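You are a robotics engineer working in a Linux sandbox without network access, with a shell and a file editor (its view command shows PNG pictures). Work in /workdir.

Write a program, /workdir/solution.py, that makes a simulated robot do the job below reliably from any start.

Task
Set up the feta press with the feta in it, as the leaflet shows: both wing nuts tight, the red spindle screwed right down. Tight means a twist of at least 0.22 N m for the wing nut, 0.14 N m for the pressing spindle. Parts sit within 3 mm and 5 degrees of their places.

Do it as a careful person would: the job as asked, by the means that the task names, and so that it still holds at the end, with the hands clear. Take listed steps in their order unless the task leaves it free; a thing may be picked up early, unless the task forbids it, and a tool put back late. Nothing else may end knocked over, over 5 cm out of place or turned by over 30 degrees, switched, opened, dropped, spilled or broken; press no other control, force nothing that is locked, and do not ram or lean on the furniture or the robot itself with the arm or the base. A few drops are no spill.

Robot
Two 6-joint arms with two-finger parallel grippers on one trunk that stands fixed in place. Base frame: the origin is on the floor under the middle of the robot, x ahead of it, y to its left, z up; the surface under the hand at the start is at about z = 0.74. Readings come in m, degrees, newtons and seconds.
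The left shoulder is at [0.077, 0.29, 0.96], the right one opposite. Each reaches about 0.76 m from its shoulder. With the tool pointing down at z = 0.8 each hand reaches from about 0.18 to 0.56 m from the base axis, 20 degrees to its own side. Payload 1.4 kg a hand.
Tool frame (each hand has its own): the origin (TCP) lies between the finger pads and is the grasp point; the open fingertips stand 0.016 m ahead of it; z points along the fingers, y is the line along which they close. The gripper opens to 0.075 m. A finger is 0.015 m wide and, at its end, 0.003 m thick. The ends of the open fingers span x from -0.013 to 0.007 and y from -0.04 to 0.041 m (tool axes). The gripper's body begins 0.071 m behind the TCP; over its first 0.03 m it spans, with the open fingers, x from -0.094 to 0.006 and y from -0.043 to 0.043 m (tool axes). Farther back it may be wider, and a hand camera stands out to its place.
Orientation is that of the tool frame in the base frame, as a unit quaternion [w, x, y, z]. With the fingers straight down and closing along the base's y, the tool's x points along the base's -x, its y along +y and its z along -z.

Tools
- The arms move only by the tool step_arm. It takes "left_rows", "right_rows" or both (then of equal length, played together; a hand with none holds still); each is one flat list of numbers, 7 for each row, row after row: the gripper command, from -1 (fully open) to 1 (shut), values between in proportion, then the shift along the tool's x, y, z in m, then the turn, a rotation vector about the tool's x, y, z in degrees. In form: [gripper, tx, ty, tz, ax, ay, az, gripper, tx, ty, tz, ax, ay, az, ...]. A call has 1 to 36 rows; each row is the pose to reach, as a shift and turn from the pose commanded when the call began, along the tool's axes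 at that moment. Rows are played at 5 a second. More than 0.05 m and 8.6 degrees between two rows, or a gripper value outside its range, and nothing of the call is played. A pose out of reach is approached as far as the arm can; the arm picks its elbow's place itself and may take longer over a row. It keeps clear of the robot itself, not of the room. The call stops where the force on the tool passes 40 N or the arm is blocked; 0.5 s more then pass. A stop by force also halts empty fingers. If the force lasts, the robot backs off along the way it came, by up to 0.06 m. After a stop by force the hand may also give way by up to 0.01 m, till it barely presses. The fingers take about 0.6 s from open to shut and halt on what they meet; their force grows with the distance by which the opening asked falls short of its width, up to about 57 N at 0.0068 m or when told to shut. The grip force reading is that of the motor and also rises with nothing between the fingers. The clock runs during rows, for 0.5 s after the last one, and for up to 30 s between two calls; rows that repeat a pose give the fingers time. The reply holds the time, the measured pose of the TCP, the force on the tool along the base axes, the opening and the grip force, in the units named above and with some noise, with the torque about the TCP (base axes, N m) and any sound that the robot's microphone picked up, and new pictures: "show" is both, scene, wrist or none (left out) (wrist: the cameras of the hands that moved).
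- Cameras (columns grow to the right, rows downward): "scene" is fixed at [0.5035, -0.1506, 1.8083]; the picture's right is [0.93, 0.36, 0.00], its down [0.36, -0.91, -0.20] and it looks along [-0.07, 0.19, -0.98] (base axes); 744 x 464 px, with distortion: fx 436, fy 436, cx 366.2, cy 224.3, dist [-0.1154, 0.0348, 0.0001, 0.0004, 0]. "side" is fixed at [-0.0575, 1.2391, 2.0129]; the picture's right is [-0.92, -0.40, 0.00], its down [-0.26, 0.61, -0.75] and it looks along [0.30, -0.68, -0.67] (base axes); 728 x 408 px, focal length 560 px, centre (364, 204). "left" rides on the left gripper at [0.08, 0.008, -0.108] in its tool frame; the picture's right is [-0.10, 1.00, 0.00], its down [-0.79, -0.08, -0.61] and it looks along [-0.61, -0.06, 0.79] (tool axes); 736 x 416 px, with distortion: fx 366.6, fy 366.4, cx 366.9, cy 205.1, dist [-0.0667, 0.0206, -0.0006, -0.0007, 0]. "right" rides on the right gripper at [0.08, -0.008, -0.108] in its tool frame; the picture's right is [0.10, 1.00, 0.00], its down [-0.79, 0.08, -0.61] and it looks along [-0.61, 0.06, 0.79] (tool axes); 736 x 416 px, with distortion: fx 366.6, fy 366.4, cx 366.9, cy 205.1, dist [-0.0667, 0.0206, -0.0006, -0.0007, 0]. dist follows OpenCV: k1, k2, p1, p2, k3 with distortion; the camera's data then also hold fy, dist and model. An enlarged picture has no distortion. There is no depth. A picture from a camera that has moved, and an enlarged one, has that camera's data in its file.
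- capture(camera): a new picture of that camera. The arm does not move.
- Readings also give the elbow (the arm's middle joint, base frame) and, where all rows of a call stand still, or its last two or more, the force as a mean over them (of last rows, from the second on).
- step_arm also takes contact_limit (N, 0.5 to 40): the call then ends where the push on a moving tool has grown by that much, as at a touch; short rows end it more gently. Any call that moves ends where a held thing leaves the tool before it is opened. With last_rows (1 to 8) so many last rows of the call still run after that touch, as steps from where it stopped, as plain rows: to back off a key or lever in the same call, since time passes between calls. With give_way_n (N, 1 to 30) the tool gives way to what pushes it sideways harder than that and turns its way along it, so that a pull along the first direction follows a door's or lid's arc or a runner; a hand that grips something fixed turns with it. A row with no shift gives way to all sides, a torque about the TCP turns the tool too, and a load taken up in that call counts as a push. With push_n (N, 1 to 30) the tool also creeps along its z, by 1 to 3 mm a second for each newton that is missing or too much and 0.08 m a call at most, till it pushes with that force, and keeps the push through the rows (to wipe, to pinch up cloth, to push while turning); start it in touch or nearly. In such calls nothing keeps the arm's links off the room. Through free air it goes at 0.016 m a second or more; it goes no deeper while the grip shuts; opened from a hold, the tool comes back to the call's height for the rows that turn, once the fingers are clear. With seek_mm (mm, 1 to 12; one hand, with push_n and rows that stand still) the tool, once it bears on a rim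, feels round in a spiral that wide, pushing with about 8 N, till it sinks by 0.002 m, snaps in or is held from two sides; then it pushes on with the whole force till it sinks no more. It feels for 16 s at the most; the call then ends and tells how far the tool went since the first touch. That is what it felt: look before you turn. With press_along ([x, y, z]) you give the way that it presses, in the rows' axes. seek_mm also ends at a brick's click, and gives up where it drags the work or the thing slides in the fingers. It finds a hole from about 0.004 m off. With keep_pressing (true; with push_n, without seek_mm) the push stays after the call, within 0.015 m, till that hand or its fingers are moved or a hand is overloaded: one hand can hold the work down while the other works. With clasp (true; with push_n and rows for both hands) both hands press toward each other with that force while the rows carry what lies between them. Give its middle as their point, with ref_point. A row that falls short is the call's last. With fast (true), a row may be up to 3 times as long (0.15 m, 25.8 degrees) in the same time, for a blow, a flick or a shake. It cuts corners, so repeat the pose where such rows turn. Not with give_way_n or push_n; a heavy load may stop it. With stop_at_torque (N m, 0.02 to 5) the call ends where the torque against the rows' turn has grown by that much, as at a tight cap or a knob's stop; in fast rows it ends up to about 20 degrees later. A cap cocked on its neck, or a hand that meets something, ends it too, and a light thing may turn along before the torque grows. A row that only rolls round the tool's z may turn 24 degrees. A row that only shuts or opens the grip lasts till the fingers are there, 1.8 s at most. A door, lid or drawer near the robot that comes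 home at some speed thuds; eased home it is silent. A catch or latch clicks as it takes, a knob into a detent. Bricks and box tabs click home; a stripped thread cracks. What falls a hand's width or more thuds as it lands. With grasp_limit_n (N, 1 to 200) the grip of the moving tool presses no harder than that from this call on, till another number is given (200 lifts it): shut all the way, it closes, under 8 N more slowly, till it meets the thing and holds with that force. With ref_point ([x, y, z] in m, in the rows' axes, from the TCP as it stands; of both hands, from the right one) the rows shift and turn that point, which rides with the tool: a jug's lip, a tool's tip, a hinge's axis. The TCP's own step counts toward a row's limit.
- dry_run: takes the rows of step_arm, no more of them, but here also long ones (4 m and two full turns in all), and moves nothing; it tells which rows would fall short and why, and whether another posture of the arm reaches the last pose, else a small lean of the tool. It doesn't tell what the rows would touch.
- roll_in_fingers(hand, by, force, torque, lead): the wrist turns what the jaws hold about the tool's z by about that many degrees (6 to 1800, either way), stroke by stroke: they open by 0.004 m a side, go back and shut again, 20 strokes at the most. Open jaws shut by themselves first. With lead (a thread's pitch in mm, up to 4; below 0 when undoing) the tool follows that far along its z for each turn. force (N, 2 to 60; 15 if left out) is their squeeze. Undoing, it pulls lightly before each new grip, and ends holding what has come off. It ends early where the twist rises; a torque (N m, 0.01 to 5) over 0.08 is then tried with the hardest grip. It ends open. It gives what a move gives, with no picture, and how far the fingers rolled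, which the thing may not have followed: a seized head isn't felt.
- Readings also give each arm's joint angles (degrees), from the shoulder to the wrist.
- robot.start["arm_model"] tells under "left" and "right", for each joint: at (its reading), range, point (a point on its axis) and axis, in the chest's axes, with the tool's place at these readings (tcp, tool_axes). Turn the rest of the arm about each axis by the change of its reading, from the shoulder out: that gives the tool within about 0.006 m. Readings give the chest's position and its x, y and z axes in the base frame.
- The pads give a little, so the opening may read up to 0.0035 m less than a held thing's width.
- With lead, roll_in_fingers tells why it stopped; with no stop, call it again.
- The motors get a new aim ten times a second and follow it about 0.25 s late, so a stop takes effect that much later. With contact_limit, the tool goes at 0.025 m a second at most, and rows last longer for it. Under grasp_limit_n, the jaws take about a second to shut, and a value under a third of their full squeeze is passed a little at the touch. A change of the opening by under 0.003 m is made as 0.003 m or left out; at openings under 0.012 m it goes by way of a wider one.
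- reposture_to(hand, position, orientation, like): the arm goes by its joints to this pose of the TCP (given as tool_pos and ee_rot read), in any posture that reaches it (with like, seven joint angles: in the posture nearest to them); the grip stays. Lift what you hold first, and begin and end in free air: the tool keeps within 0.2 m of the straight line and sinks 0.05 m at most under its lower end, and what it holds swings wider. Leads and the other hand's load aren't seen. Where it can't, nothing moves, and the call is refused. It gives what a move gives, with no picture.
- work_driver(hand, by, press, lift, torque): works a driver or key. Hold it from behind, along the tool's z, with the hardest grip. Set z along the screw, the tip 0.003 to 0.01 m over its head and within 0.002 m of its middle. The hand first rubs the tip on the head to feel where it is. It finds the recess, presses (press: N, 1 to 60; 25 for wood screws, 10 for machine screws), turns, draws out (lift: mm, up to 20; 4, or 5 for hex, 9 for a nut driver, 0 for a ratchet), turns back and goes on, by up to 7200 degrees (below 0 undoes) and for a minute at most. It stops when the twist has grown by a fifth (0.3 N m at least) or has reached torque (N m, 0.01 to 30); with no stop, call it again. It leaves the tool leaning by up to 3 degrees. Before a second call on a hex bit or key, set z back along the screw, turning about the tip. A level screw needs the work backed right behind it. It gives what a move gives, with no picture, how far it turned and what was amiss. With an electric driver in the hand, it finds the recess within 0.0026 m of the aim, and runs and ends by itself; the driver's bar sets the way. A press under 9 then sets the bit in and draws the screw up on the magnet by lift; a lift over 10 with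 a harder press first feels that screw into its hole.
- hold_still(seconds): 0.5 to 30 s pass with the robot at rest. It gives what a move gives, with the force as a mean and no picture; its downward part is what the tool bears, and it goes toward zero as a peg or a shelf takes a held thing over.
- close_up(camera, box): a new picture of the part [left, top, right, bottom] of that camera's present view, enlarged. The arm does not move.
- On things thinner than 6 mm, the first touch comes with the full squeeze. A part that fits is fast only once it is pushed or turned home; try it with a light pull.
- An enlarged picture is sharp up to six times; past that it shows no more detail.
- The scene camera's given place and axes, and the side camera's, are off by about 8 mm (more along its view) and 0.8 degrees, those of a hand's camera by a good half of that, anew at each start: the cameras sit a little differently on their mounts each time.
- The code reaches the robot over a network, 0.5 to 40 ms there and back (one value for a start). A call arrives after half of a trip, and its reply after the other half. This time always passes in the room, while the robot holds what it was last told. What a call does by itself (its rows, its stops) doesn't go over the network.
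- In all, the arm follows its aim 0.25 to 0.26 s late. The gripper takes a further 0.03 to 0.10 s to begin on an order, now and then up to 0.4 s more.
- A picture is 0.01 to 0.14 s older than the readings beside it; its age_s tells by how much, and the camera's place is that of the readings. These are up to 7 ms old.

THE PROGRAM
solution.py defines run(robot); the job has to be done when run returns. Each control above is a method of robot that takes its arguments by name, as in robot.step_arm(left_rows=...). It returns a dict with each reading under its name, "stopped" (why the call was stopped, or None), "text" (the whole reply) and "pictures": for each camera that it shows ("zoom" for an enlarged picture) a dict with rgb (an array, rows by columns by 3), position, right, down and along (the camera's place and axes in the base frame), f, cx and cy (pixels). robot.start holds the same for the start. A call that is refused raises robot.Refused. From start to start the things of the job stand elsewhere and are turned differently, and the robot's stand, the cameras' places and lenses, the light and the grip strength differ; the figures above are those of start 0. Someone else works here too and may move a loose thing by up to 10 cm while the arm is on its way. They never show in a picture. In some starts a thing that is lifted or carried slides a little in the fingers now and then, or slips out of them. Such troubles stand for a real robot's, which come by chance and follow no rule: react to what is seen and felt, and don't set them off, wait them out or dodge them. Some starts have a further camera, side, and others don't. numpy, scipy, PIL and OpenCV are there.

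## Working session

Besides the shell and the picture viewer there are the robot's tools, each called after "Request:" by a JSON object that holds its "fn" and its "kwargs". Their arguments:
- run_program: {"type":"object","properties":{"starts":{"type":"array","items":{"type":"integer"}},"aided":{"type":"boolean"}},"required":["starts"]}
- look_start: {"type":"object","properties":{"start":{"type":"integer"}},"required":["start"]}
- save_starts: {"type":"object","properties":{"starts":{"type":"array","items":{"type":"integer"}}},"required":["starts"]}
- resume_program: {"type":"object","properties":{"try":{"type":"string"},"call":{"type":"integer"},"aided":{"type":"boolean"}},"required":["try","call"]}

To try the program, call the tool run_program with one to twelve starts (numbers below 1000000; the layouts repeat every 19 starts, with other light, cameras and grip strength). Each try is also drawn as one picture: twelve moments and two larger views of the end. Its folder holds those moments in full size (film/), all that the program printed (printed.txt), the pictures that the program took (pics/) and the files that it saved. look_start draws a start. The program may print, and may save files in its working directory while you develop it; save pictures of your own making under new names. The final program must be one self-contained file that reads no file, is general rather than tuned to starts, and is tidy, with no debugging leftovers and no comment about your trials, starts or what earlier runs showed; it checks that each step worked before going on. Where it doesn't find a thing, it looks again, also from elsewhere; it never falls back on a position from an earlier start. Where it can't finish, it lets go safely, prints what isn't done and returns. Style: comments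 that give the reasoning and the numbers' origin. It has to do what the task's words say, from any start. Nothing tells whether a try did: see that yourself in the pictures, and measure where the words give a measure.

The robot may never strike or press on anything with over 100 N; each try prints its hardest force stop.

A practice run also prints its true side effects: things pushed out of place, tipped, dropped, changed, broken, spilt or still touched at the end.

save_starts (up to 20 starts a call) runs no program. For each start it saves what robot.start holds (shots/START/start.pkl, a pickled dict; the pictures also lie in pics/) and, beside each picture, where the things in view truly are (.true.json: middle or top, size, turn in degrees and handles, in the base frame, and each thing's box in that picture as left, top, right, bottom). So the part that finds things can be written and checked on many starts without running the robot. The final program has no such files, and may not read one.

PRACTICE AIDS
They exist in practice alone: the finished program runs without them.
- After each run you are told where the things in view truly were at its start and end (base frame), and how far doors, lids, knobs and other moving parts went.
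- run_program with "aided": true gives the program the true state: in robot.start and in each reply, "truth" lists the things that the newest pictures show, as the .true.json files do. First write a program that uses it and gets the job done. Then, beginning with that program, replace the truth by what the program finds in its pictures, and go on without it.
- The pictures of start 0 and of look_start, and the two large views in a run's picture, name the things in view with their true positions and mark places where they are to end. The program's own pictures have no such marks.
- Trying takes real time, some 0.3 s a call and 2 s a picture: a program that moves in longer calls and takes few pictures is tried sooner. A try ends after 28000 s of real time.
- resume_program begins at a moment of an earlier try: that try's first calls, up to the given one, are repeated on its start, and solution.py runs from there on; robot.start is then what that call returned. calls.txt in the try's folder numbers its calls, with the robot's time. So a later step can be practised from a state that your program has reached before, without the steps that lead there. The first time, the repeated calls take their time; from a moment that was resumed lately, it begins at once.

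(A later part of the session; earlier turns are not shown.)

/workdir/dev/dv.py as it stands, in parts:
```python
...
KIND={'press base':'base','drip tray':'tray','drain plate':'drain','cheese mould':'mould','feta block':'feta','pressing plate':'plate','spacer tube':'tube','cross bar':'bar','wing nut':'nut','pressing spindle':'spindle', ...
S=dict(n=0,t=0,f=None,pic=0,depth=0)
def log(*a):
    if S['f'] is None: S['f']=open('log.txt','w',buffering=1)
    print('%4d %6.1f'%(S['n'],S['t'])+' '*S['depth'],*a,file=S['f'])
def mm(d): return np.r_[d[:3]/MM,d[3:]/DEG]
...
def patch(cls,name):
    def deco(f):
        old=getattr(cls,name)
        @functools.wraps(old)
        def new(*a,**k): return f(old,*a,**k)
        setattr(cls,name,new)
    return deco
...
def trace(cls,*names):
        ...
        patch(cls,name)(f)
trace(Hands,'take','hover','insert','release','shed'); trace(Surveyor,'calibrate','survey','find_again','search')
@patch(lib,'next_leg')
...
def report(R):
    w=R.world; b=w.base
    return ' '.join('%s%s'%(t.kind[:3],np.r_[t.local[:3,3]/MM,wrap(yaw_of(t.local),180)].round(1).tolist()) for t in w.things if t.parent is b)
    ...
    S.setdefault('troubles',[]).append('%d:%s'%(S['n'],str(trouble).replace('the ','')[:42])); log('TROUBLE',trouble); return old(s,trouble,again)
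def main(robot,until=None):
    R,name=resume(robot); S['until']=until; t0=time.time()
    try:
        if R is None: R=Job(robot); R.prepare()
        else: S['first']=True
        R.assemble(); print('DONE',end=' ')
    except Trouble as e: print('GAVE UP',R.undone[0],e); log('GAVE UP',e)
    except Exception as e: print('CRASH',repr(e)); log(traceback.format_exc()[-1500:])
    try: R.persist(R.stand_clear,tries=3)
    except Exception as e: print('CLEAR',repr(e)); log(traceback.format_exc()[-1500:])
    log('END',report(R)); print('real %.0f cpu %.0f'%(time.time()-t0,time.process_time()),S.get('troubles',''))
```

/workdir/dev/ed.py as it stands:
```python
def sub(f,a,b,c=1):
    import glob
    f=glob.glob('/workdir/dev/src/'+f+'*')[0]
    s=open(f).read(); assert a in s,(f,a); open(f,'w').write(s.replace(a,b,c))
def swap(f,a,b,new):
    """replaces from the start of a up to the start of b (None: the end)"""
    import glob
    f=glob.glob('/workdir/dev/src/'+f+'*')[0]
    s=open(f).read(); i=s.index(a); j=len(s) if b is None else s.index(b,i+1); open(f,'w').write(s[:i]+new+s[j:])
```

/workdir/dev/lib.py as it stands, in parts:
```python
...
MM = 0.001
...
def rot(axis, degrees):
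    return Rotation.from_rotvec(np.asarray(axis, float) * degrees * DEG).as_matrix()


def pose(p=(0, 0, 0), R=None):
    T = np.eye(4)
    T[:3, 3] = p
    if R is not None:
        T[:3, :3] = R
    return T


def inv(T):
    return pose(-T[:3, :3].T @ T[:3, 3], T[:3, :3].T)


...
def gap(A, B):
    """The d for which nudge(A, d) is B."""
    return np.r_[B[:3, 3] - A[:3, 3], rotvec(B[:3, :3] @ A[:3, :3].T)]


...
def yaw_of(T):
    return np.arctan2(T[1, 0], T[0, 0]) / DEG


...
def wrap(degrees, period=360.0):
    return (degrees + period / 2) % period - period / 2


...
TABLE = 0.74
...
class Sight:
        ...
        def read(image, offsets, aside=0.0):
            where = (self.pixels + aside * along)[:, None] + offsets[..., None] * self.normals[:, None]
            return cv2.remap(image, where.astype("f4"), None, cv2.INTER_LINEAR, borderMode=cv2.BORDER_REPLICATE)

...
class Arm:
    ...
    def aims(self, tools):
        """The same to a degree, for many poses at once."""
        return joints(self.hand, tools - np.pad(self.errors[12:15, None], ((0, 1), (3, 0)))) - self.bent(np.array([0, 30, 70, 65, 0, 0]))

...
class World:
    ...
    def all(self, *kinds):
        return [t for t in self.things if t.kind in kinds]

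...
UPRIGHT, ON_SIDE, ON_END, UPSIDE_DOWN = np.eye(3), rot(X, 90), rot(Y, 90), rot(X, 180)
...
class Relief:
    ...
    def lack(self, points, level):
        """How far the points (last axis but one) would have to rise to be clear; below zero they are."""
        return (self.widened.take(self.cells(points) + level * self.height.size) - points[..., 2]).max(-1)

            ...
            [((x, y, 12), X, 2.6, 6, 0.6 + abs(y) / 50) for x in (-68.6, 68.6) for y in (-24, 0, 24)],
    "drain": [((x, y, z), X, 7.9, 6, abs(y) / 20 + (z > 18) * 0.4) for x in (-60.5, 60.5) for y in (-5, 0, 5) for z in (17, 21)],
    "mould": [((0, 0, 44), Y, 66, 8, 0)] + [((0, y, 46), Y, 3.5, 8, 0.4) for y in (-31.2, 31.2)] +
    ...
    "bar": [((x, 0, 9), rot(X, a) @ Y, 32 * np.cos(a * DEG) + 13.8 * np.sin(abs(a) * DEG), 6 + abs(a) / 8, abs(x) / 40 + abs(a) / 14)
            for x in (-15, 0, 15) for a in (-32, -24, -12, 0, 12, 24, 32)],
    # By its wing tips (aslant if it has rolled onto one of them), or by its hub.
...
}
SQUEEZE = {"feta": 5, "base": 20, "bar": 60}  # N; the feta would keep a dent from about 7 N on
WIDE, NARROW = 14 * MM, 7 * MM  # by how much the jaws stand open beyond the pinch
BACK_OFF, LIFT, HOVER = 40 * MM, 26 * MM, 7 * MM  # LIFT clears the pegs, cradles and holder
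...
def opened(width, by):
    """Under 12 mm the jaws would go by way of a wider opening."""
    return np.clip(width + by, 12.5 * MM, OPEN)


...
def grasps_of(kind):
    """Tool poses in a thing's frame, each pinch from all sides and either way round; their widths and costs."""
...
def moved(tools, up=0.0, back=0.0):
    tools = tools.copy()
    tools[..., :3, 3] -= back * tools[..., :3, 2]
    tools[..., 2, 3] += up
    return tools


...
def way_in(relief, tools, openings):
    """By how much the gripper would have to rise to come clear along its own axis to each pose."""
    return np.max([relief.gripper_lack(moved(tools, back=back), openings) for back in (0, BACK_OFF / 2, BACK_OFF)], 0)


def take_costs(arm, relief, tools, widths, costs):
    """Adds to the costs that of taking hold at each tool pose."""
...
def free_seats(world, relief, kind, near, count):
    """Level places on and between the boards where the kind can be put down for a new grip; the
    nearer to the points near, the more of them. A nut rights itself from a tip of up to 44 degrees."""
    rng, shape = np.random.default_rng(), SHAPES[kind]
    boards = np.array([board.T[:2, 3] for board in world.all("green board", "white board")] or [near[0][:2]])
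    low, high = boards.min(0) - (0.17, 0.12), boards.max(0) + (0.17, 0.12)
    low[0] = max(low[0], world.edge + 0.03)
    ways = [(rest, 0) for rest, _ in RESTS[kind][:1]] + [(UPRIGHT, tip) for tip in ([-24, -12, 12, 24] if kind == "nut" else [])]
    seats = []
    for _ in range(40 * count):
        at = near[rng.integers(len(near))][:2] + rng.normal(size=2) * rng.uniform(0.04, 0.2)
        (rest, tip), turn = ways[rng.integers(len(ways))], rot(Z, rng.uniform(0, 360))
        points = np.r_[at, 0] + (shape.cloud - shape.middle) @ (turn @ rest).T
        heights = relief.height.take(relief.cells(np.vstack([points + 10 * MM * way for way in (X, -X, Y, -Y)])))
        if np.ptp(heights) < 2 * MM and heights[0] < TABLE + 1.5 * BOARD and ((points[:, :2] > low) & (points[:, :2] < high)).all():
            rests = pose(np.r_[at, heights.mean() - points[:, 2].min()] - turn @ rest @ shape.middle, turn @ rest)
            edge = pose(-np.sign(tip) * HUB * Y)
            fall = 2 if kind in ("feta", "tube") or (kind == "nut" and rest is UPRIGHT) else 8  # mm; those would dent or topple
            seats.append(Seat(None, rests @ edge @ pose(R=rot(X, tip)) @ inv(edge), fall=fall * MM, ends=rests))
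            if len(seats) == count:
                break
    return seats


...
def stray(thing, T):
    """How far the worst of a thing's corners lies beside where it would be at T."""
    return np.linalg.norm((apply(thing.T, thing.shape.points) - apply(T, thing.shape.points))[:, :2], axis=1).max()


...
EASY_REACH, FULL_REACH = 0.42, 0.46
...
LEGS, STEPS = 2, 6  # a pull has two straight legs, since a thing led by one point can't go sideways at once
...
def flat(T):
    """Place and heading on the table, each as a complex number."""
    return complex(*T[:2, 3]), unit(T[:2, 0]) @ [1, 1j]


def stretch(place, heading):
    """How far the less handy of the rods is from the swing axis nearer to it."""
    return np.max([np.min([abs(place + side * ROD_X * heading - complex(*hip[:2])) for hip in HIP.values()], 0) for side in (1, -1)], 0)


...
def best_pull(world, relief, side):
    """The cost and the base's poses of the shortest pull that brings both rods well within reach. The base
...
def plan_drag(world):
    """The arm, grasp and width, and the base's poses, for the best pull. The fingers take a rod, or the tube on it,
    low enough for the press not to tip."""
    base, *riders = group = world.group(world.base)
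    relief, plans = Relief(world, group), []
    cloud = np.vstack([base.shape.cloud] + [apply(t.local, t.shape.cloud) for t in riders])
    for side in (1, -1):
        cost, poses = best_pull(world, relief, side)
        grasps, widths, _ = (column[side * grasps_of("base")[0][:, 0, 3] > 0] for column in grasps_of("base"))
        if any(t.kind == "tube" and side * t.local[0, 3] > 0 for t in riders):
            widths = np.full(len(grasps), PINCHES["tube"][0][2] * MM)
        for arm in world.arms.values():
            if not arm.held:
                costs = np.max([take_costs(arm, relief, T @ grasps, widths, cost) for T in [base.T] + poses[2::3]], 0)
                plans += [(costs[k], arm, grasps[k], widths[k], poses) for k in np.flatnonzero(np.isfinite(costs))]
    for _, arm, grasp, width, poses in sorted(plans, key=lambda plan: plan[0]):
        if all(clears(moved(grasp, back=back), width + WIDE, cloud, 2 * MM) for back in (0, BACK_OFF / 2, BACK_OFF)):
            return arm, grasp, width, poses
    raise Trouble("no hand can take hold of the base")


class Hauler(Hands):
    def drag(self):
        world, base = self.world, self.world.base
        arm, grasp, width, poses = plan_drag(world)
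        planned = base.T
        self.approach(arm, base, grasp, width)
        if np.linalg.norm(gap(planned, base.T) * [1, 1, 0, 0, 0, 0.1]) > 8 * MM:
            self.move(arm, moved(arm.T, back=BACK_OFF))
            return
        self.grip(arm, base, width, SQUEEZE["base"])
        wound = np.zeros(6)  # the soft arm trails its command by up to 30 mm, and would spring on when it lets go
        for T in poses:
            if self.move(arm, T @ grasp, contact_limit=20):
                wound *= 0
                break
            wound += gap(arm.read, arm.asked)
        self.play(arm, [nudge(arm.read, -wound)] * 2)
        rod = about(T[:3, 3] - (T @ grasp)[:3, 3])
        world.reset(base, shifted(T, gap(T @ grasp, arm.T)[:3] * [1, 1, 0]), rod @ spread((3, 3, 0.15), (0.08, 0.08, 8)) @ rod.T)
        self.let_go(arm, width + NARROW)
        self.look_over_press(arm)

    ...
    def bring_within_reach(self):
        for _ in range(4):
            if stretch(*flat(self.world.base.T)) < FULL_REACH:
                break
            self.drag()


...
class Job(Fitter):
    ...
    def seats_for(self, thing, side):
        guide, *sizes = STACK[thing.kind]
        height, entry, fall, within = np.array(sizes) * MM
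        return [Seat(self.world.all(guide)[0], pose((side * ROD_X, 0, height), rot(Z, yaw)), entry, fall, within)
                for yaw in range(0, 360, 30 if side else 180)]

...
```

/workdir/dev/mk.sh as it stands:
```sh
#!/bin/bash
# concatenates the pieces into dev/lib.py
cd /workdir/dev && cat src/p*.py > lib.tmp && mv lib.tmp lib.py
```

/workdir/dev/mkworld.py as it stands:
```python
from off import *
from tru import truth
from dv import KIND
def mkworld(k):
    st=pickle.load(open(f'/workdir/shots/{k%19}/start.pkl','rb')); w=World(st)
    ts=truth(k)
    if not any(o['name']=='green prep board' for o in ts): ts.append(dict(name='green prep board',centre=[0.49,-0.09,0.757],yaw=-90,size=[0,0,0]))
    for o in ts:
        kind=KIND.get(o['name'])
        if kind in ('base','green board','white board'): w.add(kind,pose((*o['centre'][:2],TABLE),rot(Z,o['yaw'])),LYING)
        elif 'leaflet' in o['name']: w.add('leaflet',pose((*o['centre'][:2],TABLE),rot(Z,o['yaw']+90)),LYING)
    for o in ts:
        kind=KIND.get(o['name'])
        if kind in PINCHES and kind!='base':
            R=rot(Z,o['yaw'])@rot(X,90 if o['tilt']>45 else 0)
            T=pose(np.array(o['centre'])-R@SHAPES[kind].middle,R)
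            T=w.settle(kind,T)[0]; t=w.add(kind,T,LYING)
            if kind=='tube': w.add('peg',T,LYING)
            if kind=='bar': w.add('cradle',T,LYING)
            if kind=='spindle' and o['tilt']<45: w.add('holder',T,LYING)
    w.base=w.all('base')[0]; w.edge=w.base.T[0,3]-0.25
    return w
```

```bash
cd /workdir/dev; export PYTHONPATH=.:$PYTHONPATH OMP_NUM_THREADS=1 OPENBLAS_NUM_THREADS=1; cat > /tmp/t.py <<'E'
from t_plan import *
np.set_printoptions(precision=2,suppress=True)
for k in (2,3):
  w=mkworld(k); J=Job.__new__(Job); J.world=w; J.arms=list(w.arms.values())
  if stretch(*flat(w.base.T))>FULL_REACH: w.base.local=plan_drag(w)[3][-1]
  print(k,w.base.T[:2,3],yaw_of(w.base.T))
  t=w.all('tray')[0]; t.parent=w.base; t.local=pose((0,0,.025))
  thing=w.all('drain')[0]; seats=J.seats_for(thing,0); g,wd,own=grasps_of('drain'); rel=Relief(w,[thing]); s=seats[0]
  for a in J.arms[:1]:
    T=s.T@g; lack=way_in(rel,T,opened(wd,NARROW)); 
    for i in np.flatnonzero((lack<0.012)&(-g[:,2,2]>.7)):
        print(a.hand,(g[i][:3,3]/MM).round(),g[i][:3,2],g[i][:3,1],'lack %.1f'%(lack[i]/MM),a.aims(T[i]).round(),a.aims(moved(T[i],up=s.clear)).round(),a.aims(moved(T[i],back=BACK_OFF)).round())
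E
python3 /tmp/t.py
```

```text
2 [0.35 0.09] 10.81785942756483
left [-60. -10.  26.] [ 0.    0.5  -0.87] [1. 0. 0.] lack 7.0 [-55.  58.  73.  76.  12.  22.] [-55.  49.  63.  96.  12.  22.] [-56.  59.  63.  86.  12.  21.]
left [-60. -10.  30.] [ 0.    0.5  -0.87] [1. 0. 0.] lack 3.0 [-55.  58.  73.  77.  12.  22.] [-55.  48.  63.  97.  12.  22.] [-56.  59.  63.  86.  12.  21.]
left [-60.  -5.  26.] [ 0.    0.5  -0.87] [1. 0. 0.] lack 7.0 [-54.  57.  75.  75.  12.  22.] [-54.  47.  65.  95.  12.  22.] [-55.  58.  65.  84.  12.  21.]
left [-60.  -5.  30.] [ 0.    0.5  -0.87] [1. 0. 0.] lack 3.0 [-54.  57.  75.  76.  12.  22.] [-54.  47.  65.  95.  12.  22.] [-55.  58.  65.  85.  12.  21.]
left [-60.   0.  26.] [ 0.    0.5  -0.87] [1. 0. 0.] lack 7.0 [-54.  56.  77.  74.  12.  22.] [-54.  46.  68.  94.  12.  22.] [-55.  57.  68.  83.  12.  21.]
left [-60.   0.  30.] [ 0.    0.5  -0.87] [1. 0. 0.] lack 3.0 [-54.  56.  77.  74.  12.  22.] [-54.  46.  67.  94.  12.  22.] [-55.  56.  67.  84.  12.  21.]
left [ 60. -10.  26.] [ 0.    0.5  -0.87] [1. 0. 0.] lack 7.0 [-42.  77.  35.  93.  18.  34.] [-42.  74.  14. 117.  18.  34.] [-43.  84.  14. 107.  17.  32.]
left [60.  2. 24.] [ 0.   -0.71 -0.71] [-1. -0. -0.] lack 7.7 [  -9.   37.  129.   -5.  -42. -118.] [  -9.   16.  123.   21.  -42. -118.] [  -5.   30.  129.    5.  -43. -111.]
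left [ 60. -10.  30.] [ 0.    0.5  -0.87] [1. 0. 0.] lack 3.0 [-42.  77.  34.  93.  18.  34.] [-42.  74.  14. 117.  18.  34.] [-43.  83.  14. 108.  17.  32.]
left [60.  2. 28.] [ 0.   -0.71 -0.71] [-1. -0. -0.] lack 3.7 [  -9.   36.  129.   -4.  -42. -118.] [  -9.   16.  123.   22.  -42. -118.] [  -5.   30.  129.    6.  -43. -111.]
left [60. -5. 26.] [ 0.    0.5  -0.87] [1. 0. 0.] lack 7.0 [-41.  75.  39.  90.  18.  34.] [-41.  74.  14. 116.  18.  34.] [-43.  84.  14. 107.  17.  33.]
left [60.  5. 26.] [ 0.   -0.5  -0.87] [-1. -0. -0.] lack 7.0 [ -13.   31.  124.   11.  -27. -117.] [ -13.   15.  115.   37.  -27. -117.] [ -10.   24.  124.   20.  -28. -114.]
left [60.  7. 24.] [ 0.   -0.71 -0.71] [-1. -0. -0.] lack 7.7 [  -9.   37.  129.   -4.  -42. -116.] [  -9.   16.  124.   22.  -42. -116.] [  -4.   30.  130.    6.  -43. -110.]
left [60. -5. 30.] [ 0.    0.5  -0.87] [1. 0. 0.] lack 3.0 [-41.  75.  39.  91.  18.  34.] [-41.  74.  14. 117.  18.  34.] [-43.  83.  14. 108.  17.  33.]
left [60.  5. 30.] [ 0.   -0.5  -0.87] [-1. -0. -0.] lack 3.0 [ -13.   31.  124.   12.  -27. -117.] [ -13.   14.  114.   38.  -27. -117.] [ -10.   24.  124.   21.  -28. -114.]
left [60.  7. 28.] [ 0.   -0.71 -0.71] [-1. -0. -0.] lack 3.7 [  -9.   36.  129.   -3.  -42. -116.] [  -9.   15.  123.   23.  -42. -116.] [  -4.   30.  129.    7.  -43. -110.]
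left [60.  0. 26.] [ 0.    0.5  -0.87] [1. 0. 0.] lack 7.0 [-41.  73.  43.  88.  18.  34.] [-41.  74.  14. 116.  18.  34.] [-42.  84.  14. 107.  17.  33.]
left [60. 10. 26.] [ 0.   -0.5  -0.87] [-1. -0. -0.] lack 7.0 [ -13.   31.  124.   11.  -27. -117.] [ -13.   14.  115.   37.  -27. -117.] [  -9.   24.  124.   20.  -28. -113.]
left [60. 12. 24.] [ 0.   -0.71 -0.71] [-1. -0. -0.] lack 7.7 [  -8.   37.  129.   -4.  -42. -115.] [  -8.   16.  124.   23.  -42. -115.] [  -3.   30.  130.    7.  -43. -109.]
left [60.  0. 30.] [ 0.    0.5  -0.87] [1. 0. 0.] lack 3.0 [-41.  73.  43.  89.  18.  34.] [-41.  74.  14. 117.  18.  34.] [-42.  83.  14. 108.  17.  33.]
left [60. 10. 30.] [ 0.   -0.5  -0.87] [-1. -0. -0.] lack 3.0 [ -13.   30.  124.   12.  -27. -117.] [ -13.   14.  115.   38.  -27. -117.] [  -9.   24.  124.   21.  -28. -113.]
left [60. 12. 28.] [ 0.   -0.71 -0.71] [-1. -0. -0.] lack 3.7 [  -8.   36.  129.   -3.  -42. -115.] [  -8.   15.  123.   24.  -42. -115.] [  -3.   29.  130.    8.  -43. -109.]
3 [0.45 0.16] 46.99999999999999
left [-60. -10.  26.] [ 0.    0.5  -0.87] [1. 0. 0.] lack 7.0 [-32.  88.  14. 108.   6.  10.] [-32.  75.  14. 121.   6.  10.] [-32.  84.  14. 112.   5.  10.]
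left [-60.   2.  24.] [ 0.   -0.71 -0.71] [-1. -0. -0.] lack 7.7 [ -19.   33.  152.  -48.  -17. -162.] [ -19.   -1.  148.  -10.  -17. -162.] [ -16.   21.  159.  -41.  -19. -160.]
left [-60. -10.  30.] [ 0.    0.5  -0.87] [1. 0. 0.] lack 3.0 [-32.  87.  14. 108.   6.  10.] [-32.  74.  14. 122.   6.  10.] [-32.  83.  14. 112.   5.  10.]
left [-60.   2.  28.] [ 0.   -0.71 -0.71] [-1. -0. -0.] lack 3.7 [ -19.   31.  153.  -46.  -17. -162.] [ -19.   -1.  147.   -8.  -17. -162.] [ -16.   20.  159.  -40.  -19. -160.]
left [-60.  -5.  26.] [ 0.    0.5  -0.87] [1. 0. 0.] lack 7.0 [-31.  88.  14. 108.   6.  10.] [-31.  75.  14. 121.   6.  10.] [-32.  84.  14. 112.   6.  10.]
left [-60.   5.  26.] [ 0.   -0.5  -0.87] [-1. -0. -0.] lack 7.0 [ -21.   22.  144.  -14.  -11. -161.] [ -21.   -0.  134.   18.  -11. -161.] [ -19.   11.  146.   -5.  -12. -159.]
left [-60.   7.  24.] [ 0.   -0.71 -0.71] [-1. -0. -0.] lack 7.7 [ -18.   32.  153.  -48.  -17. -162.] [ -18.   -2.  149.   -9.  -17. -162.] [ -15.   21.  160.  -42.  -19. -159.]
left [-60.  -5.  30.] [ 0.    0.5  -0.87] [1. 0. 0.] lack 3.0 [-31.  87.  14. 108.   6.  10.] [-31.  74.  14. 122.   6.  10.] [-32.  83.  14. 112.   6.  10.]
left [-60.   5.  30.] [ 0.   -0.5  -0.87] [-1. -0. -0.] lack 3.0 [ -21.   21.  143.  -13.  -11. -161.] [ -21.   -1.  133.   19.  -11. -161.] [ -19.   10.  146.   -4.  -12. -159.]
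left [-60.   7.  28.] [ 0.   -0.71 -0.71] [-1. -0. -0.] lack 3.7 [ -18.   31.  154.  -47.  -17. -162.] [ -18.   -2.  148.   -8.  -17. -162.] [ -15.   19.  160.  -40.  -19. -159.]
left [-60.   0.  26.] [ 0.    0.5  -0.87] [1. 0. 0.] lack 7.0 [-31.  88.  14. 108.   6.  10.] [-31.  75.  14. 121.   6.  10.] [-32.  84.  14. 112.   6.  10.]
left [-60.  10.  26.] [ 0.   -0.5  -0.87] [-1. -0. -0.] lack 7.0 [ -20.   22.  145.  -15.  -11. -160.] [ -20.   -1.  135.   18.  -11. -160.] [ -19.   10.  147.   -6.  -12. -159.]
left [-60.  12.  24.] [ 0.   -0.71 -0.71] [-1. -0. -0.] lack 7.7 [ -18.   32.  154.  -49.  -18. -162.] [ -18.   -3.  150.   -9.  -18. -162.] [ -14.   20.  161.  -42.  -20. -159.]
left [-60.   0.  30.] [ 0.    0.5  -0.87] [1. 0. 0.] lack 3.0 [-31.  87.  14. 108.   6.  10.] [-31.  74.  14. 122.   6.  10.] [-32.  83.  14. 112.   6.  10.]
left [-60.  10.  30.] [ 0.   -0.5  -0.87] [-1. -0. -0.] lack 3.0 [ -20.   21.  145.  -14.  -11. -160.] [ -20.   -2.  134.   19.  -11. -160.] [ -19.    9.  147.   -4.  -12. -159.]
left [-60.  12.  28.] [ 0.   -0.71 -0.71] [-1. -0. -0.] lack 3.7 [ -18.   31.  155.  -48.  -18. -162.] [ -18.   -3.  149.   -8.  -18. -162.] [ -14.   19.  161.  -41.  -20. -159.]
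left [ 60. -10.  26.] [ 0.    0.5  -0.87] [1. 0. 0.] lack 7.0 [-19.  88.  14. 106.  12.  21.] [-19.  74.  14. 120.  12.  21.] [-20.  84.  14. 110.  11.  20.]
left [ 60. -12.  24.] [ 0.    0.71 -0.71] [1. 0. 0.] lack 7.7 [-20.  93.  14. 116.  16.  16.] [-20.  80.  14. 129.  16.  16.] [-21.  90.  14. 119.  15.  16.]
left [60.  2. 24.] [ 0.   -0.71 -0.71] [-1. -0. -0.] lack 7.7 [   1.   37.  134.  -27.  -30. -145.] [   1.   14.  130.    1.  -30. -145.] [   5.   28.  139.  -20.  -32. -142.]
left [ 60. -10.  30.] [ 0.    0.5  -0.87] [1. 0. 0.] lack 3.0 [-19.  87.  14. 107.  12.  21.] [-19.  74.  14. 120.  12.  21.] [-20.  83.  14. 111.  11.  20.]
left [ 60. -12.  28.] [ 0.    0.71 -0.71] [1. 0. 0.] lack 3.7 [-20.  93.  14. 116.  16.  16.] [-20.  79.  14. 129.  16.  16.] [-21.  89.  14. 120.  15.  16.]
left [60.  2. 28.] [ 0.   -0.71 -0.71] [-1. -0. -0.] lack 3.7 [   1.   36.  134.  -26.  -30. -145.] [   1.   13.  129.    2.  -30. -145.] [   5.   27.  138.  -19.  -32. -142.]
left [60. -5. 26.] [ 0.    0.5  -0.87] [1. 0. 0.] lack 7.0 [-19.  88.  14. 106.  12.  21.] [-19.  74.  14. 120.  12.  21.] [-20.  84.  14. 110.  11.  20.]
left [60. -7. 24.] [ 0.    0.71 -0.71] [1. 0. 0.] lack 7.7 [-20.  93.  14. 116.  16.  16.] [-20.  80.  14. 129.  16.  16.] [-21.  90.  14. 119.  15.  16.]
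left [60.  5. 26.] [ 0.   -0.5  -0.87] [-1. -0. -0.] lack 7.0 [  -1.   31.  126.   -0.  -19. -142.] [  -1.   14.  117.   26.  -19. -142.] [   1.   23.  128.    6.  -20. -140.]
left [60.  7. 24.] [ 0.   -0.71 -0.71] [-1. -0. -0.] lack 7.7 [   2.   37.  135.  -27.  -30. -145.] [   2.   13.  130.    1.  -30. -145.] [   6.   28.  139.  -20.  -32. -141.]
left [60. -5. 30.] [ 0.    0.5  -0.87] [1. 0. 0.] lack 3.0 [-19.  87.  14. 107.  12.  21.] [-19.  74.  14. 120.  12.  21.] [-20.  83.  14. 111.  11.  20.]
left [60. -7. 28.] [ 0.    0.71 -0.71] [1. 0. 0.] lack 3.7 [-20.  93.  14. 116.  16.  16.] [-20.  79.  14. 129.  16.  16.] [-21.  89.  14. 120.  15.  16.]
left [60.  5. 30.] [ 0.   -0.5  -0.87] [-1. -0. -0.] lack 3.0 [  -1.   31.  125.    0.  -19. -142.] [  -1.   14.  116.   27.  -19. -142.] [   1.   22.  128.    7.  -20. -140.]
left [60.  7. 28.] [ 0.   -0.71 -0.71] [-1. -0. -0.] lack 3.7 [   2.   36.  135.  -26.  -30. -145.] [   2.   12.  130.    2.  -30. -145.] [   6.   27.  139.  -19.  -32. -141.]
left [60. -2. 24.] [ 0.    0.71 -0.71] [1. 0. 0.] lack 7.7 [-20.  93.  14. 116.  16.  17.] [-20.  80.  14. 129.  16.  17.] [-21.  90.  14. 119.  15.  16.]
left [60. 10. 26.] [ 0.   -0.5  -0.87] [-1. -0. -0.] lack 7.0 [  -1.   31.  127.   -1.  -20. -142.] [  -1.   13.  118.   26.  -20. -142.] [   2.   22.  129.    6.  -21. -140.]
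left [60. 12. 24.] [ 0.   -0.71 -0.71] [-1. -0. -0.] lack 7.7 [   3.   36.  136.  -27.  -30. -144.] [   3.   12.  131.    2.  -30. -144.] [   7.   27.  140.  -20.  -33. -140.]
left [60. -2. 28.] [ 0.    0.71 -0.71] [1. 0. 0.] lack 3.7 [-20.  93.  14. 116.  16.  17.] [-20.  79.  14. 129.  16.  17.] [-21.  89.  14. 120.  15.  16.]
left [60. 10. 30.] [ 0.   -0.5  -0.87] [-1. -0. -0.] lack 3.0 [  -1.   30.  126.    0.  -20. -142.] [  -1.   13.  117.   27.  -20. -142.] [   2.   22.  128.    7.  -21. -140.]
left [60. 12. 28.] [ 0.   -0.71 -0.71] [-1. -0. -0.] lack 3.7 [   3.   35.  136.  -26.  -30. -144.] [   3.   12.  131.    3.  -30. -144.] [   7.   26.  140.  -19.  -33. -140.]
```

```bash
cd /workdir/dev; cat > /tmp/e.py <<'E'
from ed import *
sub('p60','''for y in (-5, 0, 5) for z in (17, 21)],''','''for y in (-5, 0, 5) for z in (17, 21)] +
             [((x, 0, 20), Y, 28, 6, 0) for x in (-60, 60)],''')
sub('p60','''for x in (-15, 0, 15) for a in (-32''','''for x in (-28, -14, 0, 14, 28) for a in (-32''')
sub('p60','''"bar": 60}''','''"bar": 60, "drain": 60}''')
sub('p60','''            fall = 2 if kind in ("feta", "tube") or (kind == "nut" and rest is UPRIGHT) else 8  # mm; those would dent or topple
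''','''            frail = kind in ("feta", "tube") or (kind == "nut" and rest is UPRIGHT)  # would dent or topple
            fall = 2 if frail else 15 if kind == "bar" else 8  # mm; a slanting finger ends 12 mm below the bar
''')
E
export PYTHONPATH=.:$PYTHONPATH OMP_NUM_THREADS=1 OPENBLAS_NUM_THREADS=1; python3 /tmp/e.py && ./mk.sh;  (python3 t_plan.py "[0]" "range(0,19,2)" > /tmp/a.txt 2>&1 &  python3 t_plan.py "[0]" "range(1,19,2)" > /tmp/b.txt 2>&1; wait); cat /tmp/a.txt /tmp/b.txt
```

```text
0 0 drag0.464 tra:l15 dra:l0 mou:l0 fet:rl0 pla:r15 tub:l0 tub:l15 bar:rl15 nut:rrl8 nut:rl15 spi:r30 73s
2 0 drag0.421 tra:l15 dra:l0 mou:l0 fet:r15 pla:l0 tub:l15 tub:l0 bar:r15 nut:rl8 nut:rl0 spi:rl60 35s
4 0 drag0.421 tra:l15 dra:l0 mou:l0 fet:rl0 pla:l0 tub:l0 tub:l15 bar:rl0 nut:rl0 nut:rl0 spi:rl60 51s
6 0 drag0.448 tra:ll15 dra:l0 mou:l0 fet:rl15 pla:l0 tub:l0 tub:l30 bar:rl0 nut:rrl0 nut:rl15 spi:r45 72s
8 0 tra:l15 dra:l0 mou:l0 fet:l15 pla:l0 tub:l0 tub:l15 bar:l32 nut:rl0 nut:ll0 spi:rl60 33s
10 0 drag0.448 tra:l15 dra:l0 mou:l0 fet:r15 pla:r0 tub:l15 tub:l0 bar:r12 nut:rrl15 nut:rr0 spi:r60 46s
12 0 drag0.420 tra:l30 dra:l0 mou:l0 fet:r15 pla:l0 tub:l15 tub:l0 bar:r19 nut:rl0 nut:rl0 spi:rl60 29s
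14 0 drag0.422 tra:l15 dra:l0 mou:l0 fet:rl0 pla:l0 tub:l15 tub:l15 bar:r12 nut:rrl0 nut:rl0 spi:rr60 53s
16 0 drag0.433 tra:ll15 dra:l0 mou:l0 fet:r45 pla:l0 tub:l0 tub:l15 bar:rl15 nut:rrl0 nut:l30 spi:rl60 65s
18 0 drag0.423 tra:l15 dra:l0 mou:l15 fet:r0 pla:r0 tub:l15 tub:l15 bar:r0 nut:rr8 nut:rr0 spi:rl60 29s
1 0 drag0.427 tra:l15 dra:l0 mou:l0 fet:r30 pla:r15 tub:l15 tub:l15 bar:r28 nut:rll8 nut:rr8 spi:r30 65s
3 0 tra:l15 dra:l0 mou:l0 fet:l15 pla:l0 tub:l15 tub:l15 bar:rl15 nut:rl15 nut:rl0 spi:l45 34s
5 0 drag0.421 tra:l15 dra:l0 mou:l0 fet:r15 pla:l0 tub:l15 tub:l0 bar:r15 nut:rl8 nut:rl0 spi:r30 21s
7 0 drag0.421 tra:l30 dra:l0 mou:l15 fet:rl0 pla:r30 tub:l0 tub:l15 bar:rl15 nut:rl0 nut:l23 spi:rr60 47s
Traceback (most recent call last):
  File "/workdir/dev/t_plan.py", line 51, in <module>
    for k in eval(sys.argv[2]): one(k,seed)
                                ~~~^^^^^^^^
  File "/workdir/dev/t_plan.py", line 26, in one
    w.base.local=plan_drag(w)[3][-1]; out.append('drag%.3f'%stretch(*flat(w.base.T)))
                 ~~~~~~~~~^^^
  File "/workdir/dev/lib.py", line 1875, in plan_drag
    raise Trouble("no hand can take hold of the base")
lib.Trouble: no hand can take hold of the base
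```

```bash
cd /workdir/dev; export PYTHONPATH=.:$PYTHONPATH OMP_NUM_THREADS=1 OPENBLAS_NUM_THREADS=1; cat > /tmp/t.py <<'E'
from t_plan import *
np.set_printoptions(precision=3,suppress=True)
for k in (9,0,6,10,16):
  w=mkworld(k); rel=Relief(w,[w.base])
  print(k,w.base.T[:2,3],yaw_of(w.base.T),[(b.kind[:5],b.T[:2,3],round(yaw_of(b.T))) for b in w.all('green board','white board')])
  for i in range(4):
    for side in (1,-1):
        t0=time.time();c,poses=best_pull(w,rel,side)
        g,wd,_=(col[side*grasps_of('base')[0][:,0,3]>0] for col in grasps_of('base'))
        ok=[[int(np.isfinite(take_costs(a,rel,T@g,wd,0)).sum()) for T in [w.base.T]+poses[2::3]] for a in w.arms.values()]
        both=[int(np.isfinite(np.max([take_costs(a,rel,T@g,wd,0) for T in [w.base.T]+poses[2::3]],0)).sum()) for a in w.arms.values()]
        if max(ok[0][0],ok[1][0]): print('  ',side,'cost %.1f'%c,poses[5][:2,3],poses[-1][:2,3],round(yaw_of(poses[-1])),'str %.3f'%stretch(*flat(poses[-1])),ok,both,'%.1fs'%(time.time()-t0))
E
python3 /tmp/t.py
```

```text
9 [0.536 0.152] 9.0 [('green', array([ 0.499, -0.104]), -90), ('white', array([0.504, 0.429]), -90)]
   1 cost 2.0 [0.488 0.152] [0.392 0.155] 26 str 0.425 [[1, 4, 3, 7, 9], [0, 0, 0, 0, 0]] [0, 0] 3.1s
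   -1 cost 1.9 [0.453 0.172] [0.376 0.17 ] 0 str 0.425 [[14, 24, 20, 22, 24], [3, 7, 6, 6, 7]] [1, 0] 0.2s
   1 cost 2.0 [0.505 0.149] [0.392 0.157] 26 str 0.424 [[1, 3, 4, 6, 8], [0, 0, 0, 0, 1]] [1, 0] 0.2s
   -1 cost 1.9 [0.52  0.162] [0.376 0.166] 0 str 0.426 [[14, 17, 17, 22, 24], [3, 6, 6, 7, 7]] [2, 0] 0.2s
   1 cost 2.0 [0.518 0.152] [0.392 0.156] 26 str 0.425 [[1, 2, 4, 5, 8], [0, 0, 0, 0, 0]] [1, 0] 0.2s
   -1 cost 1.9 [0.481 0.165] [0.376 0.167] 0 str 0.426 [[14, 18, 20, 23, 24], [3, 7, 6, 6, 7]] [1, 0] 0.2s
   1 cost 2.0 [0.482 0.151] [0.393 0.157] 26 str 0.424 [[1, 4, 4, 7, 8], [0, 0, 0, 0, 0]] [0, 0] 0.2s
   -1 cost 1.9 [0.5   0.168] [0.376 0.169] 0 str 0.425 [[14, 17, 23, 21, 24], [3, 7, 4, 5, 7]] [1, 0] 0.2s
0 [0.544 0.073] 174.0 [('green', array([ 0.51 , -0.197]), -89), ('white', array([0.504, 0.34 ]), -80)]
   1 cost 10.6 [0.551 0.102] [0.385 0.099] 176 str 0.462 [[18, 15, 16, 22, 17], [11, 12, 8, 14, 12]] [2, 0] 0.2s
   -1 cost 6.3 [0.463 0.079] [0.391 0.121] -171 str 0.449 [[0, 4, 6, 6, 8], [1, 1, 1, 2, 4]] [0, 1] 0.2s
   1 cost 10.9 [0.539 0.101] [0.385 0.092] 178 str 0.464 [[18, 16, 18, 22, 17], [11, 10, 11, 15, 11]] [3, 1] 0.2s
   -1 cost 6.2 [0.452 0.066] [0.385 0.119] -177 str 0.449 [[0, 5, 6, 8, 8], [1, 1, 1, 4, 7]] [0, 1] 0.2s
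   1 cost 10.7 [0.554 0.104] [0.383 0.092] 179 str 0.461 [[18, 15, 14, 24, 16], [11, 12, 8, 17, 11]] [2, 0] 0.2s
   -1 cost 6.2 [0.499 0.066] [0.39 0.12] -173 str 0.450 [[0, 2, 5, 5, 8], [1, 1, 1, 2, 4]] [0, 1] 0.2s
   1 cost 11.0 [0.518 0.102] [0.382 0.087] 179 str 0.463 [[18, 17, 16, 22, 16], [11, 10, 12, 15, 10]] [3, 1] 0.2s
   -1 cost 6.3 [0.438 0.071] [0.386 0.119] -177 str 0.450 [[0, 4, 7, 8, 8], [1, 1, 1, 4, 7]] [0, 1] 0.2s
6 [0.555 0.138] -179.0 [('white', array([0.531, 0.398]), -90), ('green', array([ 0.504, -0.155]), -89)]
   1 cost 5.2 [0.478 0.169] [0.394 0.154] 180 str 0.447 [[17, 21, 25, 24, 29], [6, 9, 5, 6, 7]] [7, 0] 0.2s
   -1 cost 5.2 [0.466 0.104] [0.394 0.158] -180 str 0.445 [[1, 3, 3, 7, 9], [0, 1, 0, 0, 1]] [0, 0] 0.2s
   1 cost 5.4 [0.464 0.172] [0.397 0.16 ] 178 str 0.448 [[17, 21, 25, 25, 26], [6, 10, 5, 6, 8]] [6, 0] 0.2s
   -1 cost 5.0 [0.479 0.099] [0.394 0.163] -180 str 0.443 [[1, 4, 3, 7, 8], [0, 1, 0, 0, 2]] [0, 0] 0.2s
   1 cost 5.2 [0.477 0.168] [0.395 0.155] 179 str 0.448 [[17, 21, 25, 24, 29], [6, 9, 5, 7, 7]] [7, 0] 0.2s
   -1 cost 5.0 [0.54  0.099] [0.395 0.165] -179 str 0.444 [[1, 1, 2, 5, 9], [0, 1, 1, 0, 2]] [0, 0] 0.2s
   1 cost 5.2 [0.439 0.177] [0.394 0.156] 180 str 0.446 [[17, 26, 28, 24, 29], [6, 10, 8, 6, 7]] [7, 0] 0.2s
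   -1 cost 4.9 [0.491 0.094] [0.395 0.167] -180 str 0.443 [[1, 3, 1, 6, 8], [0, 1, 0, 0, 2]] [0, 0] 0.2s
10 [0.499 0.029] -7.0 [('green', array([ 0.468, -0.25 ]), -81), ('white', array([0.461, 0.298]), -100)]
   1 cost 2.4 [0.385 0.05 ] [0.347 0.076] 9 str 0.429 [[0, 3, 7, 7, 9], [1, 4, 8, 6, 8]] [0, 1] 0.2s
   -1 cost 5.8 [0.515 0.059] [0.342 0.052] -3 str 0.448 [[15, 14, 14, 14, 8], [12, 13, 11, 14, 14]] [0, 2] 0.2s
   1 cost 2.4 [0.412 0.04 ] [0.346 0.077] 8 str 0.429 [[0, 3, 6, 7, 9], [1, 2, 6, 8, 8]] [0, 1] 0.2s
   -1 cost 5.9 [0.478 0.057] [0.341 0.049] -3 str 0.449 [[15, 14, 14, 10, 8], [12, 14, 14, 12, 14]] [0, 4] 0.2s
   1 cost 2.4 [0.422 0.034] [0.345 0.077] 7 str 0.429 [[0, 4, 5, 7, 9], [1, 2, 5, 7, 8]] [0, 1] 0.2s
   -1 cost 5.8 [0.486 0.055] [0.343 0.057] -6 str 0.448 [[15, 14, 15, 12, 9], [12, 15, 15, 12, 14]] [0, 4] 0.2s
   1 cost 2.4 [0.43  0.044] [0.349 0.076] 11 str 0.428 [[0, 3, 4, 7, 9], [1, 1, 4, 5, 8]] [0, 1] 0.2s
   -1 cost 5.8 [0.491 0.056] [0.343 0.053] -4 str 0.449 [[15, 14, 15, 12, 8], [12, 13, 14, 13, 14]] [0, 4] 0.2s
16 [0.54  0.135] 180.0 [('white', array([0.487, 0.402]), -89), ('green', array([ 0.515, -0.132]), -101)]
   1 cost 2.8 [0.442 0.173] [0.38  0.151] 180 str 0.434 [[19, 25, 26, 23, 25], [7, 10, 6, 6, 8]] [5, 0] 0.2s
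   -1 cost 2.5 [0.464 0.144] [0.394 0.167] -161 str 0.430 [[3, 5, 3, 8, 9], [1, 0, 0, 1, 2]] [0, 0] 0.2s
   1 cost 2.8 [0.498 0.169] [0.38  0.153] 180 str 0.434 [[19, 19, 26, 24, 25], [7, 8, 6, 7, 8]] [5, 0] 0.2s
   -1 cost 2.5 [0.488 0.138] [0.394 0.169] -160 str 0.429 [[3, 3, 5, 7, 9], [1, 0, 0, 1, 3]] [0, 0] 0.2s
   1 cost 2.8 [0.497 0.173] [0.38  0.155] 180 str 0.433 [[19, 19, 25, 25, 25], [7, 7, 6, 6, 7]] [5, 0] 0.2s
   -1 cost 2.5 [0.456 0.146] [0.394 0.168] -160 str 0.429 [[3, 4, 4, 8, 9], [1, 0, 0, 1, 2]] [0, 0] 0.2s
   1 cost 2.8 [0.485 0.171] [0.381 0.155] 179 str 0.434 [[19, 20, 25, 23, 25], [7, 8, 5, 7, 7]] [5, 0] 0.2s
   -1 cost 2.6 [0.465 0.138] [0.394 0.17 ] -161 str 0.429 [[3, 4, 6, 8, 9], [1, 0, 0, 1, 3]] [0, 0] 0.2s
```

```bash
cd /workdir/dev; cat > /tmp/e.py <<'E'
from ed import *
sub('p82','''    """The arm, grasp and width, and the base's poses, for the best pull. The fingers take a rod, or the tube on it,
    low enough for the press not to tip."""''','''    """The arm, grasp and width, and the base's poses, for the best pull, or for as much of it as one grip can do.
    The fingers take a rod, or the tube on it, low enough for the press not to tip."""''')
sub('p82','''                costs = np.max([take_costs(arm, relief, T @ grasps, widths, cost) for T in [base.T] + poses[2::3]], 0)
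                plans += [(costs[k], arm, grasps[k], widths[k], poses) for k in np.flatnonzero(np.isfinite(costs))]
''','''                costs = np.maximum.accumulate([take_costs(arm, relief, T @ grasps, widths, cost) for T in [base.T] + poses[1::2]])
                plans += [(costs[n, k] + 0.6 * (len(poses) - 2 * n), arm, grasps[k], widths[k], poses[:2 * n]) for n, k in np.argwhere(np.isfinite(costs)) if n > 1]
''')
sub('p82','''        planned = base.T
        self.approach''','''        planned = base.T
        if stretch(*flat(poses[-1])) > stretch(*flat(planned)) - 4 * MM and len(poses) == LEGS * STEPS:
            return  # it stands as well as it can
        self.approach''')
E
export PYTHONPATH=.:$PYTHONPATH OMP_NUM_THREADS=1 OPENBLAS_NUM_THREADS=1; python3 /tmp/e.py && ./mk.sh; python3 - <<'E'
s=open('t_plan.py').read()
s=s.replace("    if stretch(*flat(w.base.T))>FULL_REACH:\n","    for _ in range(4):\n      if stretch(*flat(w.base.T))>FULL_REACH:\n")
open('t_plan.py','w').write(s)
E
(python3 t_plan.py "[1]" "[0,2,4,6,8,10,12,14,16]" > /tmp/a.txt 2>&1 &  python3 t_plan.py "[1]" "[9,11,13,15,17,1,3,5,7,18]" > /tmp/b.txt 2>&1; wait); cat /tmp/a.txt /tmp/b.txt
```

```text
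0 1 drag0.448 tra:ll15 dra:l0 mou:l0 fet:rl0 pla:r30 tub:l0 tub:l15 bar:rl0 nut:rl0 nut:rl8 spi:r30 58s
2 1 drag0.421 tra:ll15 dra:l0 mou:l0 fet:r15 pla:l0 tub:l15 tub:l15 bar:r15 nut:r30 nut:rl0 spi:rr60 32s
4 1 drag0.421 tra:l15 dra:l0 mou:l0 fet:rl0 pla:l0 tub:l0 tub:l15 bar:rl0 nut:rl8 nut:rl0 spi:rl60 49s
6 1 drag0.446 tra:ll15 dra:l0 mou:l0 fet:rl0 pla:l0 tub:l0 tub:l30 bar:r28 nut:!NOWAY nut:rl15 spi:r45 43s
8 1 tra:l30 dra:l0 mou:l0 fet:l15 pla:l0 tub:l15 tub:l15 bar:rl0 nut:rl0 nut:lll8 spi:rl60 59s
10 1 drag0.450 tra:l15 dra:l0 mou:l0 fet:r15 pla:r0 tub:l15 tub:l0 bar:r12 nut:rrl15 nut:rr0 spi:rl60 51s
12 1 drag0.421 tra:l30 dra:l0 mou:l0 fet:r15 pla:l0 tub:l15 tub:l0 bar:r19 nut:rl8 nut:rl0 spi:rl60 30s
14 1 drag0.423 tra:l30 dra:l0 mou:l0 fet:rl0 pla:r30 tub:l15 tub:l15 bar:r24 nut:rrl0 nut:rl0 spi:rr60 65s
16 1 drag0.433 tra:ll15 dra:l0 mou:l0 fet:r45 pla:l0 tub:l15 tub:l15 bar:rl15 nut:rl0 nut:l23 spi:rl60 51s
9 1 drag0.462 drag0.425 tra:!NOWAY dra:l0 mou:l0 fet:l30 pla:r30 tub:l15 tub:l30 bar:rl15 nut:rl15 nut:ll0 spi:r60 57s
11 1 drag0.422 tra:l15 dra:l0 mou:l0 fet:r0 pla:r0 tub:l15 tub:l15 bar:r0 nut:rr15 nut:r0 spi:rr60 25s
13 1 drag0.421 tra:l30 dra:l0 mou:l0 fet:l0 pla:l0 tub:l15 tub:l30 bar:l32 nut:rl0 nut:ll8 spi:rl60 35s
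15 1 tra:l15 dra:l0 mou:l15 fet:l15 pla:l0 tub:l0 tub:l15 bar:r19 nut:r30 nut:rrl15 spi:l45 34s
17 1 tra:l15 dra:l0 mou:l15 fet:r15 pla:r15 tub:l30 tub:l15 bar:r15 nut:rrr15 nut:rll0 spi:r30 58s
1 1 drag0.433 tra:ll15 dra:l0 mou:l0 fet:rl0 pla:l15 tub:l15 tub:l0 bar:r28 nut:rrl0 nut:rl0 spi:r30 56s
3 1 tra:l15 dra:l0 mou:l15 fet:l15 pla:l0 tub:l30 tub:l30 bar:r30 nut:ll15 nut:rl8 spi:r45 22s
5 1 drag0.421 tra:l15 dra:l0 mou:l0 fet:r15 pla:l0 tub:l15 tub:l0 bar:r15 nut:rl0 nut:rrl0 spi:r30 43s
7 1 drag0.421 tra:l30 dra:l0 mou:l0 fet:l15 pla:r30 tub:l0 tub:l15 bar:rl15 nut:rr22 nut:l22 spi:rl60 42s
18 1 drag0.422 tra:l15 dra:l0 mou:l15 fet:r0 pla:r0 tub:l30 tub:l15 bar:r0 nut:rrr0 nut:rr0 spi:r60 52s
```

```bash
cd /workdir/dev; python3 - <<'E'
s=open('dv.py').read()
s=s.replace("trace(Hands,'take','hover','insert','release','shed')","trace(Hands,'take','hover','insert','release','shed','set_down','line_up')")
s=s.replace("def main(robot","""@patch(Hands,'check_aim')
def _(old,s,arm,seat):
    old(s,arm,seat); log('  aim',mm(gap(seat.T,arm.held.T)),'stray %.1f'%(stray(arm.held,seat.T)/MM),'infingers',mm(gap(getattr(arm,'_g',arm.held.local),arm.held.local)))
@patch(Hands,'take')
def _(old,s,arm,thing,grasp,width):
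    arm._g=inv(grasp); old(s,arm,thing,grasp,width); log('  taken',mm(gap(arm._g,thing.local)))
def true_stack():
    ts=S.get('truth') or []; b=[o for o in ts if o['name']=='press base']
    if not b: return ''
    b=b[0]; R=rot(Z,-b['yaw'])
    return ' '.join('%s%s%+.0f'%(KIND[o['name']][:3],(R@(np.array(o['centre'])-[*b['centre'][:2],TABLE])/MM).round(1).tolist(),wrap(o['yaw']-b['yaw'],180)) for o in ts if o['name'] in KIND and o is not b and np.hypot(*(np.array(o['centre'])-b['centre'])[:2])<0.1)
@patch(Hands,'release')
def _(old,s,arm,seat):
    old(s,arm,seat)
    if seat.on: log('EST',report(s)); log('TRU',true_stack())
def main(robot""")
open('dv.py','w').write(s)
E
cat ../solution.py
```

```text
import sys; sys.path.insert(0,'/workdir/dev')
import dv
def run(robot): dv.main(robot)
```

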